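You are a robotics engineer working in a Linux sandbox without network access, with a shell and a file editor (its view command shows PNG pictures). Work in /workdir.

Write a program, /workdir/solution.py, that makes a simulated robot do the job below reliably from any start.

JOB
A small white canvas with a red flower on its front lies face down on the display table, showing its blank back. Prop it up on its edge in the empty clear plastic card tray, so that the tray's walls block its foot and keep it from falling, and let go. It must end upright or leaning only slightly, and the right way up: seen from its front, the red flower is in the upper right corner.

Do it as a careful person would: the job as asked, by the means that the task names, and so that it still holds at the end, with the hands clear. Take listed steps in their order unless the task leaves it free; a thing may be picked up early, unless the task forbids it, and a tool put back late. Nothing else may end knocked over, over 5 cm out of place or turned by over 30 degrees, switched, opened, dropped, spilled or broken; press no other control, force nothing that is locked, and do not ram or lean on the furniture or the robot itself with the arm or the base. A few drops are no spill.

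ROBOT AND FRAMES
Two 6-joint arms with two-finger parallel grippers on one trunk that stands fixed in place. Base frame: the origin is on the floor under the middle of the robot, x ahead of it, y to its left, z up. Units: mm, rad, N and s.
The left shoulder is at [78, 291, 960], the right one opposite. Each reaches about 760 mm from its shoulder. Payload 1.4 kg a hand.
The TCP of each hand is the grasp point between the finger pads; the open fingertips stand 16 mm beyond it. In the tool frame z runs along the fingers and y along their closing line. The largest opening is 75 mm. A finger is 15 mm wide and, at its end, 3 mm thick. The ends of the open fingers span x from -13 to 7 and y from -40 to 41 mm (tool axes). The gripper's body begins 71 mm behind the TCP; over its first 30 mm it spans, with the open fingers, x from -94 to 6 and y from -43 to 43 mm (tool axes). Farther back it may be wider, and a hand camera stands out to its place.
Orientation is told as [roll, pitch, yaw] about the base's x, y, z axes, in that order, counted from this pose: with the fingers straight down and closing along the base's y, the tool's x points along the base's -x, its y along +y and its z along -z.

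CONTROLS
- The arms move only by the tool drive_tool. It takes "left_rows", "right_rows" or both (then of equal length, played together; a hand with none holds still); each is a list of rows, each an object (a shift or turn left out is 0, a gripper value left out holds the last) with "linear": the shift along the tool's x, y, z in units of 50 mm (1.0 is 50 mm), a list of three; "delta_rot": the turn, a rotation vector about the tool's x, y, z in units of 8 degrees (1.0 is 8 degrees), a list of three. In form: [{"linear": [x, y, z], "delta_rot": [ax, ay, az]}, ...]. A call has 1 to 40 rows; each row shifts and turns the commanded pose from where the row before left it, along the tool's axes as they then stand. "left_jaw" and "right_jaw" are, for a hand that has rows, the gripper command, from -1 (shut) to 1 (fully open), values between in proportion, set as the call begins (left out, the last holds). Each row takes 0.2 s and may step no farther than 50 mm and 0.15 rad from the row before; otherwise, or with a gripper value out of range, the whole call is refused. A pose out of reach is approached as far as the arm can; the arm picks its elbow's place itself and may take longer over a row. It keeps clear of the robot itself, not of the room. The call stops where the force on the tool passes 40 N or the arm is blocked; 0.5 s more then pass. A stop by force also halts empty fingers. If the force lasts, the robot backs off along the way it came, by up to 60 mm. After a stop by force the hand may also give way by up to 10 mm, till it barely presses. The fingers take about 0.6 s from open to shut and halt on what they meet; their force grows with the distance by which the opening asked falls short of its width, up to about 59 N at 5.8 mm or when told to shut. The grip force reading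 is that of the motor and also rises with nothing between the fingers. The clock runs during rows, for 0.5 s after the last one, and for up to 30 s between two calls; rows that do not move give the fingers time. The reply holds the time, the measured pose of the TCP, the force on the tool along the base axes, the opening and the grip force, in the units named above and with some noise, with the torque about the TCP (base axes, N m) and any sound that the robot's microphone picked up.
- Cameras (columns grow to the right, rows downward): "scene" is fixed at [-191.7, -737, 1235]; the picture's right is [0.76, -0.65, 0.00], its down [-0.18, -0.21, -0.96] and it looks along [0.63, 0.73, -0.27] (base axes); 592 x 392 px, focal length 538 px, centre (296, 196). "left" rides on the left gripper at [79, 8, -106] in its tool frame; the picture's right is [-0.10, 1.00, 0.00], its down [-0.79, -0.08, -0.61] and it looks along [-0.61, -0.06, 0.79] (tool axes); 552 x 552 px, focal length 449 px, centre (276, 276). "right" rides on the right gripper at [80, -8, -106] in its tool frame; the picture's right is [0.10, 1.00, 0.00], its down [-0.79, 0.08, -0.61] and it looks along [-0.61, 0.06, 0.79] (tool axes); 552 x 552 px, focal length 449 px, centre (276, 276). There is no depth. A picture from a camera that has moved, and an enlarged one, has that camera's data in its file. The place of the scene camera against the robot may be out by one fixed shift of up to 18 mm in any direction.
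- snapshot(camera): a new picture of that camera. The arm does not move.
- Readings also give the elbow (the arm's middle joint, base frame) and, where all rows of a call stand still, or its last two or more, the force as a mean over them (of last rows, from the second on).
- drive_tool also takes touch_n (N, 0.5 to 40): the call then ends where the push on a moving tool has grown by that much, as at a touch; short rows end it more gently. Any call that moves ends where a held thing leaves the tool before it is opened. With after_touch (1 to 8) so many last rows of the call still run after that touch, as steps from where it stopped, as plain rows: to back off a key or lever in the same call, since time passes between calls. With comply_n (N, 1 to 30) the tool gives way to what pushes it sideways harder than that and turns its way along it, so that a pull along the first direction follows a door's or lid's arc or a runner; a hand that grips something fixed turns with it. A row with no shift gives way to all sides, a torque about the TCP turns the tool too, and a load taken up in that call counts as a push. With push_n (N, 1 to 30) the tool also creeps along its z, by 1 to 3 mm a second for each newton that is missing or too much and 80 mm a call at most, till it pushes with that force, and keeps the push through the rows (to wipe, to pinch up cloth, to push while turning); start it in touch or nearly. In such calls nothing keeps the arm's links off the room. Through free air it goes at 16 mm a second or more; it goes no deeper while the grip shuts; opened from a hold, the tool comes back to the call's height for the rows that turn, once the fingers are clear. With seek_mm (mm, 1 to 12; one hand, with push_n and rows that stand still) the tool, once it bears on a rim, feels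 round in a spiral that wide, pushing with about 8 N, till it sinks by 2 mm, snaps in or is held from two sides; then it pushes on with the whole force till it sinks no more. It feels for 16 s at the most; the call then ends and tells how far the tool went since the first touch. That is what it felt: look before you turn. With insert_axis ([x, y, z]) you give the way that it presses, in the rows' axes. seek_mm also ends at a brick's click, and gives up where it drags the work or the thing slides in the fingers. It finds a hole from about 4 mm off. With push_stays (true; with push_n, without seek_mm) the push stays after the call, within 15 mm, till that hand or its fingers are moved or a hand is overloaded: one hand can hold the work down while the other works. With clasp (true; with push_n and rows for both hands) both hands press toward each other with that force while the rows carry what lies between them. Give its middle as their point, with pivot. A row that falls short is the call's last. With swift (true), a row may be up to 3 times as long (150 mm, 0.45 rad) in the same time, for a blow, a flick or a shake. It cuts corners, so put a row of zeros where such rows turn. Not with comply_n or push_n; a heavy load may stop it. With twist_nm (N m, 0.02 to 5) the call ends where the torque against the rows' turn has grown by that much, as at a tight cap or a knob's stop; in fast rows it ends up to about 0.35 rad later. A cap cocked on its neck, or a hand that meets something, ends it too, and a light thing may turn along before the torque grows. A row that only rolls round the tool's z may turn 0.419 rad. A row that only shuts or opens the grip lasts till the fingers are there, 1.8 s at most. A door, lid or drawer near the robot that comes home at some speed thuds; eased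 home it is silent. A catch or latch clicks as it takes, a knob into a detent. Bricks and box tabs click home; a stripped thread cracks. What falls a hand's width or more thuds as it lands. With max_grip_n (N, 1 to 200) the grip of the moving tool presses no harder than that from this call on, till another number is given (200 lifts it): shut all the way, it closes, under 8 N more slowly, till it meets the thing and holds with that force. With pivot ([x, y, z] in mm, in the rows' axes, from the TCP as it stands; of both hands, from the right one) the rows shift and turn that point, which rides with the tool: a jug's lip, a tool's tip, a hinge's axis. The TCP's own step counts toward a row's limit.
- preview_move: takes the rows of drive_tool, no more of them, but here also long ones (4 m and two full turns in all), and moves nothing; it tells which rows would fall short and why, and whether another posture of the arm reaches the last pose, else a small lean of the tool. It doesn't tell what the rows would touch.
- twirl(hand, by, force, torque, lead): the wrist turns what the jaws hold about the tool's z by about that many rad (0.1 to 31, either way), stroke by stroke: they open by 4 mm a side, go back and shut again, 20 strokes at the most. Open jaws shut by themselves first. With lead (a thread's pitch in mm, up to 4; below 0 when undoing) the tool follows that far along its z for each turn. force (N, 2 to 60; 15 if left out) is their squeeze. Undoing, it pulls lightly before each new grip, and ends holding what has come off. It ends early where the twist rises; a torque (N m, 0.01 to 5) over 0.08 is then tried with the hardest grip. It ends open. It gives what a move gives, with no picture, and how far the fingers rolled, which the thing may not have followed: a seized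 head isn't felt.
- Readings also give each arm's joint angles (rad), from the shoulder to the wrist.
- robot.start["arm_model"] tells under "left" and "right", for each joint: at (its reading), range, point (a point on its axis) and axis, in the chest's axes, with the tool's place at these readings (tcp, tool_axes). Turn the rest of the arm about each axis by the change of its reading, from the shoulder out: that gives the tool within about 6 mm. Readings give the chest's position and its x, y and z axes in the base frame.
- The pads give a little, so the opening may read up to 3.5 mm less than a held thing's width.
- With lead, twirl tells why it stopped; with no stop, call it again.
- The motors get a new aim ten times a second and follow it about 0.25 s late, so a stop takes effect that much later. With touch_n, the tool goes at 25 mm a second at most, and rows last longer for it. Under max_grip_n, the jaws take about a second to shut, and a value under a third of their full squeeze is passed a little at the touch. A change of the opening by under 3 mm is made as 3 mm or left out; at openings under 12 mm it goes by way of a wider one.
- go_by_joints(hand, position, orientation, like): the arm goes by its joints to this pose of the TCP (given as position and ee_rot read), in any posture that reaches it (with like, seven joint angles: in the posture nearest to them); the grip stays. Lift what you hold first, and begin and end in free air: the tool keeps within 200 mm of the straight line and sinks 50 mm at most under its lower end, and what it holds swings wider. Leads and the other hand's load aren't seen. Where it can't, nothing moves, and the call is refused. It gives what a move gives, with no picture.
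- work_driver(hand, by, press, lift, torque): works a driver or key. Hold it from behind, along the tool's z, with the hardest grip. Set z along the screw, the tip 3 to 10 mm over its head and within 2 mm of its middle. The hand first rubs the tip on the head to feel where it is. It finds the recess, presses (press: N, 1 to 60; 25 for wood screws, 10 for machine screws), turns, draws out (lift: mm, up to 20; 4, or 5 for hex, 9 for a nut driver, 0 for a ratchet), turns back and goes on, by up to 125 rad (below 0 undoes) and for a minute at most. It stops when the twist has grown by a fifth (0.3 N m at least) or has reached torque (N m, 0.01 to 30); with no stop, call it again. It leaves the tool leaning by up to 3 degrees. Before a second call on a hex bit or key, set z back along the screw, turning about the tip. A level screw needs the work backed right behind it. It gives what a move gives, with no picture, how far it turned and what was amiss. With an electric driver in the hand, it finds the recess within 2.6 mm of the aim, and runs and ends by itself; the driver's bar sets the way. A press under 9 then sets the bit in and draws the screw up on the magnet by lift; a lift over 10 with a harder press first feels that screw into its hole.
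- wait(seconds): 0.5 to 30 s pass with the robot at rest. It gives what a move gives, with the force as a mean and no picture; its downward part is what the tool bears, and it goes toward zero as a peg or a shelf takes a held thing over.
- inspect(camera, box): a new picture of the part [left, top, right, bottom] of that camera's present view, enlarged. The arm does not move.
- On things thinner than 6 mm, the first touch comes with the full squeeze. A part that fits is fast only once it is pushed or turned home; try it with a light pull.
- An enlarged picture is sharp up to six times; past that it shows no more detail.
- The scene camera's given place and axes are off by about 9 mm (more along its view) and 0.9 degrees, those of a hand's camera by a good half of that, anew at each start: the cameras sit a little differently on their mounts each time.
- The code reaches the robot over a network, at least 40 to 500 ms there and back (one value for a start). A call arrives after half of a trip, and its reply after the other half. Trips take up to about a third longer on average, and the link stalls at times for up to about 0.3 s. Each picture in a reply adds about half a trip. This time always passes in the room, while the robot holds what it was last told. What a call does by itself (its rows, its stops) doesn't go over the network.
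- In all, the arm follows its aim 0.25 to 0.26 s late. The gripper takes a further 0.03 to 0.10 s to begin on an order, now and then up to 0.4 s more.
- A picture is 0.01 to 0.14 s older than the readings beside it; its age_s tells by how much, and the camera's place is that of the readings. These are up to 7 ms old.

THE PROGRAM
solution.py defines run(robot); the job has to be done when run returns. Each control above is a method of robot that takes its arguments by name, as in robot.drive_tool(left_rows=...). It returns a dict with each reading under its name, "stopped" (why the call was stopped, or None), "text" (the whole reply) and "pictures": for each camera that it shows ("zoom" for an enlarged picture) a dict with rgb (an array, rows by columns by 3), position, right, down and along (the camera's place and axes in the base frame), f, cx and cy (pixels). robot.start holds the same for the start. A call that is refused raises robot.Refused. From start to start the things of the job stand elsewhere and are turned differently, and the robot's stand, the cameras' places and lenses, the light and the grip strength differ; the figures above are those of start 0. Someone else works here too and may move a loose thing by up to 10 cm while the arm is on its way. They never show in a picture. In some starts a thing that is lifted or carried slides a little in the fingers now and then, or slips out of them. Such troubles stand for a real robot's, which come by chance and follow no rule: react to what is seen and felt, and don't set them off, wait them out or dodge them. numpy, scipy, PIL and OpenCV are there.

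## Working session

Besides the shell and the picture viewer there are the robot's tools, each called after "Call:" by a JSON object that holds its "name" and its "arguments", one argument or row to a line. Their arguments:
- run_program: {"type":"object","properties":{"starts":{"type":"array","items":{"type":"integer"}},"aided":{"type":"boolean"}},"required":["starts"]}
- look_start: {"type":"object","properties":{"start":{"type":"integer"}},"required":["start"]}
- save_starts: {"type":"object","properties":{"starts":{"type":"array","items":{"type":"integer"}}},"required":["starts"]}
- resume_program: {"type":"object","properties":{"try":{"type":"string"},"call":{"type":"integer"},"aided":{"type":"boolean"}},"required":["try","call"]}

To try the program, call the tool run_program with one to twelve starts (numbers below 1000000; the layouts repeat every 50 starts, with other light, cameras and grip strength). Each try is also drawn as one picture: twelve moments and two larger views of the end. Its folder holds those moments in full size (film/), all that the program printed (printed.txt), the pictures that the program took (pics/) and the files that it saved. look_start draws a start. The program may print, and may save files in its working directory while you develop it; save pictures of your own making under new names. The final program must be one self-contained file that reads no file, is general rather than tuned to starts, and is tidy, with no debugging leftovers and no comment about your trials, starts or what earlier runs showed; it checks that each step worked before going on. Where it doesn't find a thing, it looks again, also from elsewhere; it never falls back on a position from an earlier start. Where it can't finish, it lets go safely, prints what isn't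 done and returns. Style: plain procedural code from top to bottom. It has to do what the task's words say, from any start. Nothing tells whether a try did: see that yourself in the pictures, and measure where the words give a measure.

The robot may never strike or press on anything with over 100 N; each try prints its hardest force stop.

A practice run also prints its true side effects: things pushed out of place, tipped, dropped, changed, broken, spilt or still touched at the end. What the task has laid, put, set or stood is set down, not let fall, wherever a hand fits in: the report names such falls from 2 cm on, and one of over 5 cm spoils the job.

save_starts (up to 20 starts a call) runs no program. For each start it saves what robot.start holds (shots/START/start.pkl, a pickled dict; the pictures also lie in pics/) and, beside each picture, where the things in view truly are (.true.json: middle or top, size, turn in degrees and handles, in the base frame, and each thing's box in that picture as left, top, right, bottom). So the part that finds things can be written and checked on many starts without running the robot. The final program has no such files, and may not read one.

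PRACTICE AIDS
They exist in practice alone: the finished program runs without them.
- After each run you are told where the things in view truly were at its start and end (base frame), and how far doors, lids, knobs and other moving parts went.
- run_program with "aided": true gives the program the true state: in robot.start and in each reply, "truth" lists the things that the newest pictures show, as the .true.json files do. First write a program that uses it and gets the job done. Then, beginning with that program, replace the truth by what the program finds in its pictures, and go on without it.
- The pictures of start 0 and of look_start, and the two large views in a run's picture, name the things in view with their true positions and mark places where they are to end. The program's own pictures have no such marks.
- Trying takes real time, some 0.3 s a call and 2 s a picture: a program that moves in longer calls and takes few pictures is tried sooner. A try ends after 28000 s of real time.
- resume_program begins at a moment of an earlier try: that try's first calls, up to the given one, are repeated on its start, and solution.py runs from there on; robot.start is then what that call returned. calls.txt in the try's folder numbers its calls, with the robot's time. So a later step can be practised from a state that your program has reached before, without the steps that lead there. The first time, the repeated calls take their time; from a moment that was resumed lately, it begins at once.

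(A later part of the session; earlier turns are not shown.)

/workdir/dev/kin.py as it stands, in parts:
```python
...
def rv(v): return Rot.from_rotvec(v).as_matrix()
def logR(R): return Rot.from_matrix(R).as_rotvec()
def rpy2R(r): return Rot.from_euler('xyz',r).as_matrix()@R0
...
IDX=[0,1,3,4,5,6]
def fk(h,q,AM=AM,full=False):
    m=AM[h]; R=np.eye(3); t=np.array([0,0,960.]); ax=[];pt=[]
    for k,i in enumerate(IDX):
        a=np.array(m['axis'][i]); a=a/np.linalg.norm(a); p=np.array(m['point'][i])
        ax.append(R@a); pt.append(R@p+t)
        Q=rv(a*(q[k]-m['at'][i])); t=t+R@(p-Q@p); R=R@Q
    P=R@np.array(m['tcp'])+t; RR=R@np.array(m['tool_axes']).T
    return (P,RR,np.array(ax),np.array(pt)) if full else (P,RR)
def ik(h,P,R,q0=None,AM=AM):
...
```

View /workdir/pics/a.png

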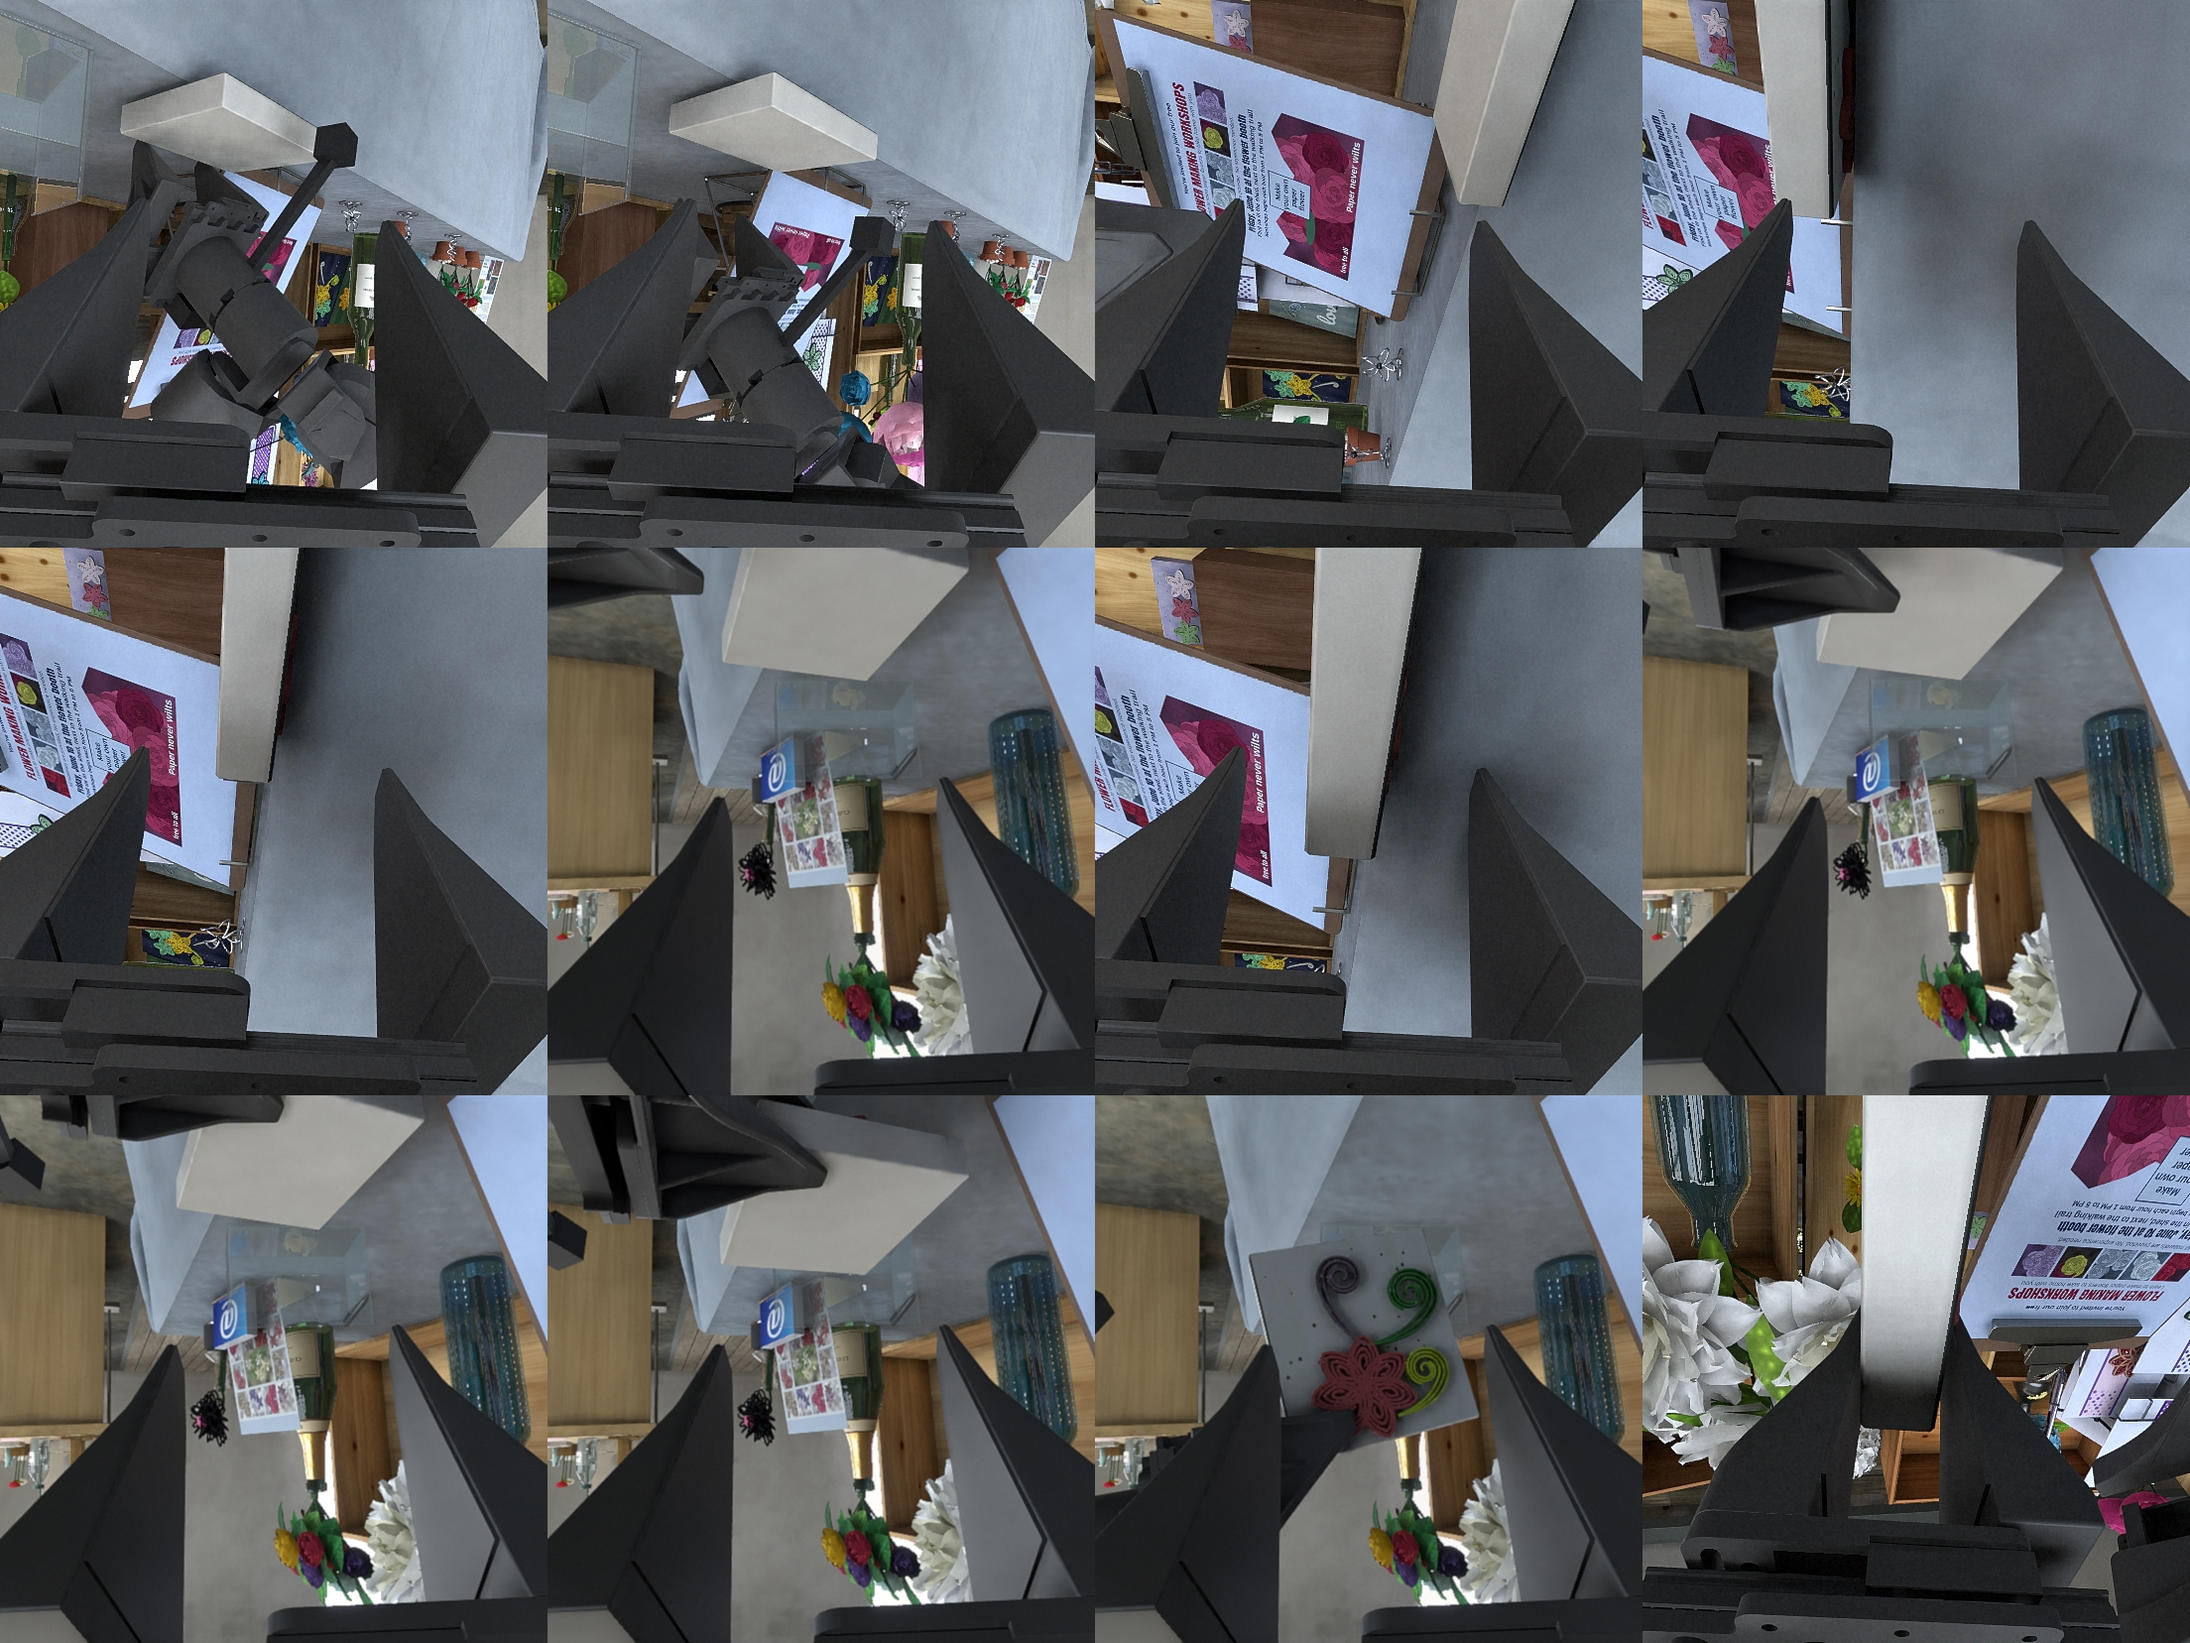

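```bash
cd /workdir/dev; cat > j1.py <<'E'
import re,pickle,sys,numpy as np
from kin import *
np.set_printoptions(precision=1,suppress=True,linewidth=200)
d=sys.argv[1]
L=[r for t,r in pickle.load(open(d+'/log.pkl','rb')) if t=='move']
lines=[l for l in open(d+'/printed.txt') if l.startswith('move')]
prev={}
for l,r in zip(lines,L):
    h=l.split()[1]
    v=[np.array(x.split(),float) for x in re.findall(r'\[([-\d\.\s]+)\]',l)[:3]]
    q=np.array(r[h+'_joint angles'])[IDX]
    p,R=np.array(r[h+'_position']),rpy2R(r[h+'_ee_rot'])
    pf,Rf=fk(h,q)
    Pc=pf-v[1]; Rc=rv(-np.radians(v[2]))@Rf
    qc,_,_=ik(h,Pc,Rc,q)
    print(h[0],'cmd-meas mrad',(qc-q)*1000,'moved',(q-prev.get(h,q))*1000,'fkerr',pf-p,np.degrees(logR(Rf@R.T)))
    prev[h]=q
E
python3 j1.py ../runs/009_start0
```

```text
r cmd-meas mrad [-3.8 -6.7  0.9 -1.6 -9.2 -8.8] moved [0. 0. 0. 0. 0. 0.] fkerr [ 0.2 -0.1  0.2] [-0.  0. -0.]
r cmd-meas mrad [ -5.5  11.4  -6.1 -14.2  -9.8  -5. ] moved [-106.  395.   38. -414.  -84.  -73.] fkerr [-0.2  0.  -0.7] [-0.   0.1  0. ]
l cmd-meas mrad [-2.8 10.  -8.9 -7.  10.8 -9.5] moved [0. 0. 0. 0. 0. 0.] fkerr [-0.7 -0.9 -0. ] [ 0.   0.1 -0.1]
l cmd-meas mrad [ -4.4  14.7  -9.    4.6  -4.3 -11. ] moved [ -44.  277. -343.   38.  -17.  -29.] fkerr [-0.1 -0.3 -0.1] [ 0.  -0.   0.1]
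l cmd-meas mrad [ -4.2  14.5  -8.6   4.4  -4.1 -10.9] moved [-2.  0.  0.  0.  0.  0.] fkerr [ 0.2  0.8 -0.1] [ 0.  -0.   0.2]
l cmd-meas mrad [-3.8 14.8  4.5 -8.7 -3.2 -6.3] moved [  0.  82.  -2. -80.  -2.  -5.] fkerr [-0.3  0.6 -0.3] [-0.   0.   0.1]
l cmd-meas mrad [ 2.3 -8.7 19.2 17.4  3.4  0.5] moved [  5. -34. 106. -86.   2.   1.] fkerr [-0.1  0.9 -0.8] [0.  0.1 0.1]
l cmd-meas mrad [ 5.5 -7.3 17.7 27.   1.9  3.5] moved [ 11. -55. 110. -62.  10.   6.] fkerr [-0.4 -0.3 -0.2] [-0.   0.1 -0. ]
l cmd-meas mrad [ 6.7 -4.3 16.4 26.7  1.8  3.8] moved [  7. -35.  68. -34.   7.   5.] fkerr [ 0.1 -0.1  0.1] [-0. -0. -0.]
l cmd-meas mrad [ 6.6 -3.9 18.1 31.2  0.6  3.4] moved [  9. -31.  61. -33.   7.   7.] fkerr [-0.  -0.1  0.1] [-0.   0.1 -0. ]
l cmd-meas mrad [-4.  11.9 -7.5  6.1 -3.5 -6.2] moved [ -6.  30. -97.  96.  -7.  -2.] fkerr [-0.1 -0.1  0.2] [-0.  -0.1  0. ]
l cmd-meas mrad [ -3.8 -16.8 -17.6  14.6  -5.   -5.9] moved [  -1. -112.  -28.  171.   -1.   -2.] fkerr [ 0.  -0.   0.5] [-0.   0.  -0.1]
l cmd-meas mrad [-2.  -9.  -9.   6.  -7.4 -5.3] moved [ -358.  -410.   248.   562.  -990. -1178.] fkerr [ 0.1 -0.1 -0.4] [ 0. -0. -0.]
r cmd-meas mrad [  4.5  13.9  -8.2 -20.3   9.5 -11. ] moved [  628.  1106.  -923.  -867.  1363. -1342.] fkerr [ 0.5 -0.2  0.3] [ 0. -0.  0.]
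r cmd-meas mrad [ -8.4  70.9 -95.1  34.6 -11.6   0. ] moved [ -56.  440. -533.   66.  -47.  -13.] fkerr [ 0.7 -0.1  0.5] [ 0.  -0.1 -0. ]
r cmd-meas mrad [ -7.2  30.5 -52.7   8.6 -10.3   2.2] moved [   0. -187.  240.  -26.    0.    0.] fkerr [-0.  -0.2 -0.1] [-0.  0. -0.]
r cmd-meas mrad [ -7.9  53.9 -70.   19.8  -8.6   2.4] moved [ -5.   0. -27.  -2. -12.   4.] fkerr [0.2 0.5 0.8] [ 0.2 -0.   0.1]
r cmd-meas mrad [ -9.   59.3 -69.9  25.4  -8.3   2.3] moved [  0.  19. -22.   4.   2.   0.] fkerr [-0.3  0.   0.3] [ 0.1  0.  -0. ]
r cmd-meas mrad [ -7.5  51.7 -65.2  21.6  -7.4   3. ] moved [-3. 16. -7. 10.  0. -2.] fkerr [-0.3 -0.3  0.1] [-0.   0.  -0.1]
r cmd-meas mrad [ -15.2   82.3 -123.5   55.6  -27.1    8.9] moved [ -70.  108. -280.  163.  -60.   -7.] fkerr [-0.1  0.7  0.7] [0.1 0.  0. ]
r cmd-meas mrad [ -21.4   75.6 -107.    48.2  -52.    14.6] moved [  0.  11. -22.  12.   7.  -2.] fkerr [-0.1  0.4 -0.1] [-0.1  0.   0.1]
r cmd-meas mrad [-26.2  70.  -97.7  52.2 -69.7  21.8] moved [-2.  0.  3. -9. -3. -1.] fkerr [ 0.2 -0.   0.2] [-0.  0. -0.]
r cmd-meas mrad [-31.   65.5 -90.8  56.  -86.3  28.1] moved [ 0.  0.  2. -2. -2.  1.] fkerr [ 0.   0.  -0.1] [ 0.  0. -0.]
r cmd-meas mrad [ -6.3  72.9 -98.   66.1  -9.8   9.9] moved [-24. -11.  12. -10. -77.  20.] fkerr [-0.2  0.5  0.3] [0.  0.1 0. ]
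r cmd-meas mrad [ -6.2  50.4 -77.6  49.1  -6.6   4.8] moved [  0. -29.  51.  -4.  -5.   3.] fkerr [-0.3  0.6 -0. ] [-0.   0.   0.1]
r cmd-meas mrad [ -6.2  36.4 -72.3  35.2  -6.5   3.2] moved [  0. -33.  52.   2.   0.   2.] fkerr [-0.1  0.9  0.4] [ 0.1 -0.   0.1]
r cmd-meas mrad [ -5.8  28.1 -75.1  20.7  -6.2   0.1] moved [  0. -37.  58.   5.   0.   2.] fkerr [-0.4  0.8  0.4] [ 0.  -0.   0.1]
r cmd-meas mrad [ -5.9  29.1 -69.5  14.2  -6.3   0.2] moved [ -2. -42.  40.   2.   0.   0.] fkerr [ 0.5 -0.1  0.3] [ 0. -0.  0.]
r cmd-meas mrad [ -6.1  18.6 -51.2   9.6  -6.5   0.8] moved [  2. -68.  63.   4.   0.   0.] fkerr [-0.4  0.7  0.1] [-0.1  0.1  0.1]
r cmd-meas mrad [-11.4  11.2  -7.7 -28.7 -14.7   5.6] moved [-175. -792.  761.  118. -253. 1611.] fkerr [-0.1  0.2 -0.5] [ 0.  -0.  -0.1]
```

```bash
cd /workdir && ls -la . dev runs && cat dev/base.py && cat dev/e5.py
```

```text
.:
total 40
drwxr-xr-x  7 agent agent 4096 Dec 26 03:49 .
drwxr-xr-x 22 root  root  4096 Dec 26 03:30 ..
drwxr-xr-x  2 agent agent 4096 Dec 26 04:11 dev
-rw-r--r--  1 agent agent  501 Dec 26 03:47 lay.py
drwxr-xr-x  2 agent agent 4096 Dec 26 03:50 pics
drwxr-xr-x  8 agent agent 4096 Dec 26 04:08 runs
drwxr-xr-x 52 agent agent 4096 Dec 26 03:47 shots
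-rw-r--r--  1 agent agent 4940 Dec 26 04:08 solution.py
drwxr-xr-x  3 agent agent 4096 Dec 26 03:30 start0

dev:
total 64
drwxr-xr-x 2 agent agent 4096 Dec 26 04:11 .
drwxr-xr-x 7 agent agent 4096 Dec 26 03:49 ..
-rw-r--r-- 1 agent agent 1196 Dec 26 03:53 aik.py
-rw-r--r-- 1 agent agent 3322 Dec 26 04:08 base.py
-rw-r--r-- 1 agent agent  781 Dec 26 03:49 e1.py
-rw-r--r-- 1 agent agent 1013 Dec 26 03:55 e2.py
-rw-r--r-- 1 agent agent  978 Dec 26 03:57 e3.py
-rw-r--r-- 1 agent agent 1079 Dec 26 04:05 e4.py
-rw-r--r-- 1 agent agent 1618 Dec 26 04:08 e5.py
-rw-r--r-- 1 agent agent 1143 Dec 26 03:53 feas.py
-rw-r--r-- 1 agent agent  705 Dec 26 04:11 j1.py
-rw-r--r-- 1 agent agent 1893 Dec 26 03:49 kin.py
-rw-r--r-- 1 agent agent  383 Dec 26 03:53 lays.py
-rw-r--r-- 1 agent agent  311 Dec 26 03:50 mont.py
-rw-r--r-- 1 agent agent  478 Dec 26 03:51 v1.py
-rw-r--r-- 1 agent agent 2301 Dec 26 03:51 v2.py

runs:
total 32
drwxr-xr-x 8 agent agent 4096 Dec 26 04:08 .
drwxr-xr-x 7 agent agent 4096 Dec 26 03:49 ..
drwxr-xr-x 3 agent agent 4096 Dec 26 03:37 002_start1
drwxr-xr-x 4 agent agent 4096 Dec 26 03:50 005_start0
drwxr-xr-x 4 agent agent 4096 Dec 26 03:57 006_start0
drwxr-xr-x 4 agent agent 4096 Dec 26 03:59 007_start0
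drwxr-xr-x 4 agent agent 4096 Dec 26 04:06 008_start0
drwxr-xr-x 4 agent agent 4096 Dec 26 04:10 009_start0
import numpy as np, pickle, cv2
from scipy.spatial.transform import Rotation as Rot
np.set_printoptions(precision=2,suppress=True,linewidth=200)
R0=np.diag([-1.,1,-1])
def rv(v): return Rot.from_rotvec(v).as_matrix()
def logR(R): return Rot.from_matrix(R).as_rotvec()
def rpy2R(r): return Rot.from_euler('xyz',r).as_matrix()@R0
def R2rpy(R): return Rot.from_matrix(R@R0).as_euler('xyz')
def unit(v): v=np.asarray(v,float); return v/np.linalg.norm(v)
S={}
LOG=[]
def begin(robot):
    S['robot']=robot; S['r']=dict(robot.start)
    for h in ('left','right'): S[h]=pose(h)
    LOG.append(('start',robot.start))
def pose(h):
    r=S['r']; return np.array(r[h+'_position'],float),rpy2R(r[h+'_ee_rot'])
def note(tag,r):
    S['r'].update(r); LOG.append((tag,r)); return r
def rows_to(P0,R0_,P1,R1,step=30,ang=0.12,nmin=1):
    w=logR(R0_.T@R1); n=int(max(nmin,np.ceil(np.linalg.norm(P1-P0)/step),np.ceil(np.linalg.norm(w)/ang)))
    rows=[]
    for i in range(n):
        Ri=R0_@rv(w*i/n)
        rows.append({'linear':(Ri.T@(P1-P0)/n/50).tolist(),'delta_rot':(w/n/np.radians(8)).tolist()})
    return rows
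def move(h,P,R,jaw=None,step=30,ang=0.12,still=2,frm='cmd',**kw):
    P=np.array(P,float)
    P0,R0_=S[h] if frm=='cmd' else pose(h)
    rows=rows_to(P0,R0_,P,R,step,ang)+[{}]*still
    a={h+'_rows':rows}
    if jaw is not None: a[h+'_jaw']=jaw
    r=note('move',S['robot'].drive_tool(**a,**kw))
    S[h]=(P,R)
    p,Rm=pose(h)
    print('move',h,P,'err',p-P,'rot',np.degrees(logR(Rm@R.T)),'F',r[h+'_wrist_force'],'w',r[h+'_width'],'stop',r['stopped'],'t',r['time'],list(r.get('pictures',{})))
    return r
def snap(c): return note('snap',S['robot'].snapshot(camera=c))['pictures'][c]
def zoom(c,box): return note('zoom',S['robot'].inspect(camera=c,box=[int(b) for b in box]))['pictures']['zoom']
def proj(pic,X):
    d=np.asarray(X,float)-pic['position']; z=d@pic['along']
    return np.stack([pic['cx']+pic['f']*(d@pic['right'])/z,pic['cy']+pic['f']*(d@pic['down'])/z],-1)
def save():
    pickle.dump(LOG,open('log.pkl','wb'))
def truth(name):
    for tag,r in LOG[::-1]:
        T=r.get('truth')
        if T:
            if isinstance(T,dict): T=T['things']
            for t in T:
                if t['name']==name: return t
def look_pose(h,target,dist,az,el,up=12):
    # camera at distance dist from target; az: heading of view, el: degrees below level; target 'up' degrees above the picture's middle
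    az=np.radians(az);el=np.radians(el)
    v=np.array([np.cos(az)*np.cos(el),np.sin(az)*np.cos(el),-np.sin(el)])
    C=np.array(target)-dist*v
    pit=np.pi/2-el-np.radians(37.6-up)
    R=rpy2R([0,-pit,az])
    return C-R@np.array([80,8 if h=='left' else -8,-106.]),R
def tipnow(h):
    p,R=pose(h); return p+R@[7,0,16.]
def settle(h,P,R,n=3,gain=0.8,tol=1.5):
    for i in range(n):
        p,Rm=pose(h); e=np.array(P)-p; w=logR(R@Rm.T)
        if np.linalg.norm(e)<tol and np.linalg.norm(w)<0.01: break
        Pc,Rc=S[h]
        move(h,Pc+gain*e,rv(gain*w)@Rc,still=1)
    p,Rm=pose(h); print('  settled',p-P,np.degrees(logR(Rm@R.T)))
def flatR(hd):
    p=np.radians(hd); z=np.array([np.cos(p),np.sin(p),0]); x=np.array([np.sin(p),-np.cos(p),0])
    return np.c_[x,np.cross(z,x),z]
def cv(): 
    t=truth('red flower canvas'); print('   canvas',t['centre'],t['yaw'],t['tilt']); return np.array(t['centre'])
def run(robot):
    begin(robot)
    C=cv(); edge=C[0]-54
    P,R=look_pose('right',C+[-54,0,40],330,50,12)
    move('right',P+[-60,0,100],R)
    move('right',P,R)
    R=rpy2R([0,-np.radians(52),0])
    tip=R@np.array([7,0,16.])
    far=C+[54,0,13]
    move('left',far-tip+[-30,0,70],R,jaw=0.7)
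    move('left',far-tip+[25,0,25],R)
    snap('right');C=cv();far=C+[54,0,13]
    move('left',far-tip+[25,0,25],R)
    move('left',far-tip+[25,0,-16],R,step=10)
    snap('right')
    d=C[0]-edge-22
    for k in (0.3,0.6,0.8,1.0):
        move('left',far-tip+[25-k*(d+20),0,-16],R,step=5); print(tipnow('left')); cv()
    snap('right')
    move('left',far-tip+[25-d,0,-10],R,step=5)
    move('left',far-tip+[25-d,0,60],R,step=15)
    snap('right');C=cv()
    P,R=look_pose('left',[600,30,820],330,-65,20)
    move('left',P,R)
    R=flatR(3); G=C+[-54+10,44,0]
    move('right',G-90*R[:,2]+[0,0,60],R)
    snap('right')
    move('right',G-50*R[:,2]+[0,0,-50],R)
    snap('right')
    move('right',G-50*R[:,2],R); settle('right',G-50*R[:,2],R)
    snap('right');snap('left')
    move('right',S['right'][0]+50*R[:,2],S['right'][1],step=10); settle('right',G,R)
    snap('right');snap('left');cv()
    move('right',*S['right'],jaw=-1,still=6,max_grip_n=40);cv()
    snap('left')
    Pc,Rc=S['right']
    for dz in (10,20,30,40,60):
        r=move('right',Pc+[0,0,dz],Rc,step=5,still=3);cv(); print(r['right_joint angles'],r['right_mean force'],r['right_wrist_torque'])
    snap('left')
    R=rpy2R([0,-np.radians(85),np.radians(10)])
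    move('right',[540,60,920],R);cv()
    snap('left');snap('right');snap('scene')
    save()
```

```bash
cd /workdir && cat dev/kin.py dev/aik.py dev/lays.py dev/feas.py dev/mont.py; cat shots/0/pics/*left*.true.json | head -150; ls shots/0 shots/0/pics
```

```text
import numpy as np, pickle
from scipy.spatial.transform import Rotation as Rot
R0=np.diag([-1.,1,-1])
def rv(v): return Rot.from_rotvec(v).as_matrix()
def logR(R): return Rot.from_matrix(R).as_rotvec()
def rpy2R(r): return Rot.from_euler('xyz',r).as_matrix()@R0
def R2rpy(R): return Rot.from_matrix(R@R0).as_euler('xyz')
ST=pickle.load(open('/workdir/shots/0/start.pkl','rb'))
AM=ST['arm_model']
IDX=[0,1,3,4,5,6]
def fk(h,q,AM=AM,full=False):
    m=AM[h]; R=np.eye(3); t=np.array([0,0,960.]); ax=[];pt=[]
    for k,i in enumerate(IDX):
        a=np.array(m['axis'][i]); a=a/np.linalg.norm(a); p=np.array(m['point'][i])
        ax.append(R@a); pt.append(R@p+t)
        Q=rv(a*(q[k]-m['at'][i])); t=t+R@(p-Q@p); R=R@Q
    P=R@np.array(m['tcp'])+t; RR=R@np.array(m['tool_axes']).T
    return (P,RR,np.array(ax),np.array(pt)) if full else (P,RR)
def ik(h,P,R,q0=None,AM=AM):
    m=AM[h]; lo,hi=np.array(m['range'])[IDX].T
    q=np.array(m['at'])[IDX] if q0 is None else np.array(q0)
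    for it in range(100):
        p,r,ax,pt=fk(h,q,AM,True)
        e=np.r_[(P-p)/200,logR(R@r.T)]
        if np.linalg.norm(e)<1e-4: break
        J=np.vstack([np.cross(ax,p-pt).T/200,ax.T])
        d=np.linalg.solve(J.T@J+1e-3*np.eye(6),J.T@e)
        d*=min(1,0.3/np.abs(d).max())
        q=np.clip(q+d,lo,hi)
    return q,np.linalg.norm(P-p),np.degrees(np.linalg.norm(logR(R@r.T)))
if __name__=='__main__':
    np.set_printoptions(precision=2,suppress=True)
    for h in ['left','right']:
        print(fk(h,np.array([0,0,1.57,0,1.57,0]),full=True))
        for P in [(560,80,760),(640,80,760),(700,80,760),(700,-20,760),(600,-100,850),(700,-10,850),(700,-110,850),(700,-110,940),(700,-10,940)]:
            s=''
            for pit in [0,15,30,45,60,75,90]:
                q,ep,er=ik(h,np.array(P,float),rpy2R([0,-np.radians(pit),0]))
                s+=f' {pit}:{ep:.0f}/{er:.0f}'
            print(h,P,s)
import numpy as np
from kin import *
# analytic-ish IK: heading by fixed point, then planar two-link
def aik(h,P,R):
    s=1 if h=='left' else -1
    W=P-R@np.array([44,0,166.4])   # where roll and yaw axes meet
    d=W-np.array([60,300*s,960]); a=np.arctan2(d[1],d[0]); r=np.hypot(d[0],d[1])-20
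    M=rv([0,0,-a])@R; z=M[:,2]
    q5=np.arcsin(np.clip(z[1],-1,1)); th=np.arctan2(-z[2],z[0])  # pitch down of link 4
    f=np.array([np.cos(th),-np.sin(th)]); u=np.array([np.sin(th),np.cos(th)])
    J4=np.array([r,d[2]])-74*f
    D=np.hypot(*J4)
    B=rv([0,th,0])@rv([0,0,q5]); x=B.T@M[:,0]; q6=np.arctan2(x[1],-x[2])
    l1,l2=264,252.2
    c=np.clip((D*D+l2*l2-l1*l1)/(2*D*l2),-1,1)
    fore=-np.arctan2(J4[1],J4[0])+np.arccos(c)+np.arctan2(60,245)
    q4=th-fore
    return 516.2-D,np.degrees(q4),np.degrees(q5),np.degrees(q6)
def margin(h,P,R):
    m,q4,q5,q6=aik(h,P,R)
    return min(m/2,88-abs(q4),88-abs(q5),118-abs(q6))
if __name__=='__main__':
    rng=np.random.default_rng(0)
    for i in range(6):
        h=['left','right'][i%2]
        q=np.array([0.5,0.5,1.4,0,1.57,0])+rng.uniform(-.7,.7,6)
        P,R=fk(h,q); print(np.round(aik(h,P,R),1),np.round(np.degrees(q[3:])-[0,90,0],1))
import json,numpy as np
LAY={}
for s in range(50):
    T={}
    for c in ['scene','left','right']:
        for t in json.load(open(f'/workdir/shots/{s}/pics/000_{c}.true.json'))['things']: T[t['name']]=t
    t=T.get('right card tray') or T['right acrylic card tray']
    LAY[s]=(np.array(T['red flower canvas']['centre']),np.array((t.get('top') or t['centre'])[:2]+[740.]),t['yaw'])
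from aik import *
from lays import LAY
def place(tray,yaw,end,phi,up):
    a=np.radians(yaw+180*end); u=np.array([np.cos(a),np.sin(a),0]); Z=np.array([0,0,1.]); p=np.radians(phi)
    z=u*np.cos(p)-Z*np.sin(p); x=-u*np.sin(p)-Z*np.cos(p)
    R=np.c_[x,np.cross(z,x),z]
    return tray-u*(54-16)+Z*(2+122-17+up),R
seen=set()
for s,(c,t,yaw) in LAY.items():
    k=(tuple(t),yaw)
    if k in seen: continue
    seen.add(k); o=f'{s:2d} {t[:2]} {yaw:5.0f}'
    for h in('left','right'):
        for end in(0,1):
            ok=[phi for phi in range(0,95,5) if min(margin(h,*place(t,yaw,end,phi,u)) for u in(0,75))>5]
            if ok: o+=f' | {h[0]} hd{(yaw+180*end+180)%360-180:.0f} {ok[0]}..{ok[-1]}'
    print(o)
for c in [(592,81),(592,31),(592,-19),(642,81),(642,31),(642,-19)]:
    for h in('left','right'):
        ok=[]
        for hd in range(-60,65,5):
            p=np.radians(hd); z=np.array([np.cos(p),np.sin(p),0]); x=np.array([np.sin(p),-np.cos(p),0])
            R=np.c_[x,np.cross(z,x),z]; P=np.array([c[0]-38-38,c[1]+44,752])
            if min(margin(h,P,R),margin(h,P-60*z,R))>5: ok.append(hd)
        print(c,h,ok[:1],ok[-1:])
import sys
from PIL import Image
out=sys.argv[1]; n=int(sys.argv[2]); fs=sys.argv[3:]
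ims=[Image.open(f).convert('RGB') for f in fs]
w=max(i.size[0] for i in ims);h=max(i.size[1] for i in ims)
M=Image.new('RGB',(w*n,h*((len(ims)+n-1)//n)))
for i,im in enumerate(ims): M.paste(im,((i%n)*w,(i//n)*h))
M.save(out)
{"time_s": 0.0, "things": [{"name": "red flower canvas", "centre": [592.0, 81.0, 752.0], "size": [108.0, 25.0, 122.0], "yaw": 180.0, "tilt": 90, "foot_top_z": [740.0, 765.0], "box": [173, 328, 300, 414]}, {"name": "right card tray", "top": [629.0, -49.0, 742.0], "size": [110.0, 54.0], "yaw": 13.0}, {"name": "contact card bundle", "centre": [612.0, -189.0, 773.0], "size": [78.0, 14.0, 62.0], "yaw": -104.0, "tilt": 0, "foot_top_z": [742.0, 804.0], "box": [0, 385, 33, 420]}, {"name": "black loop flower", "centre": [614.0, -313.0, 836.0], "size": [82.0, 64.0, 179.0], "yaw": -89.0, "tilt": 3, "foot_top_z": [744.0, 927.0]}, {"name": "right acrylic card tray", "centre": [629.0, -49.0, 785.0], "size": [120.0, 62.0, 90.0], "yaw": 13.0, "tilt": 0, "foot_top_z": [740.0, 830.0], "box": [167, 396, 184, 484]}, {"name": "picture sign", "centre": [664.0, -202.0, 826.0], "size": [128.0, 77.0, 171.0], "yaw": -104.0, "tilt": 0, "foot_top_z": [740.0, 911.0]}, {"name": "business card stand", "centre": [612.0, -189.0, 760.0], "size": [90.0, 24.0, 40.0], "yaw": -104.0, "tilt": 0, "foot_top_z": [740.0, 780.0], "box": [1, 381, 31, 394]}, {"name": "workshop flyer pad", "centre": [693.0, 253.0, 887.0], "size": [216.0, 1.0, 279.0], "yaw": -95.0, "tilt": 23, "foot_top_z": [759.0, 1016.0], "box": [306, 394, 450, 520]}, {"name": "clipboard", "centre": [696.0, 252.0, 889.0], "size": [225.0, 3.0, 315.0], "yaw": -95.0, "tilt": 23, "foot_top_z": [744.0, 1035.0], "box": [302, 382, 430, 523]}, {"name": "small clear bottle", "centre": [634.0, -338.0, 789.0], "size": [52.0, 52.0, 98.0], "yaw":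 -90.0, "tilt": 0, "foot_top_z": [740.0, 838.0]}]}shots/0:
pics
start.pkl

shots/0/pics:
000_left.json
000_left.png
000_left.true.json
000_right.json
000_right.png
000_right.true.json
000_scene.json
000_scene.png
000_scene.true.json
```

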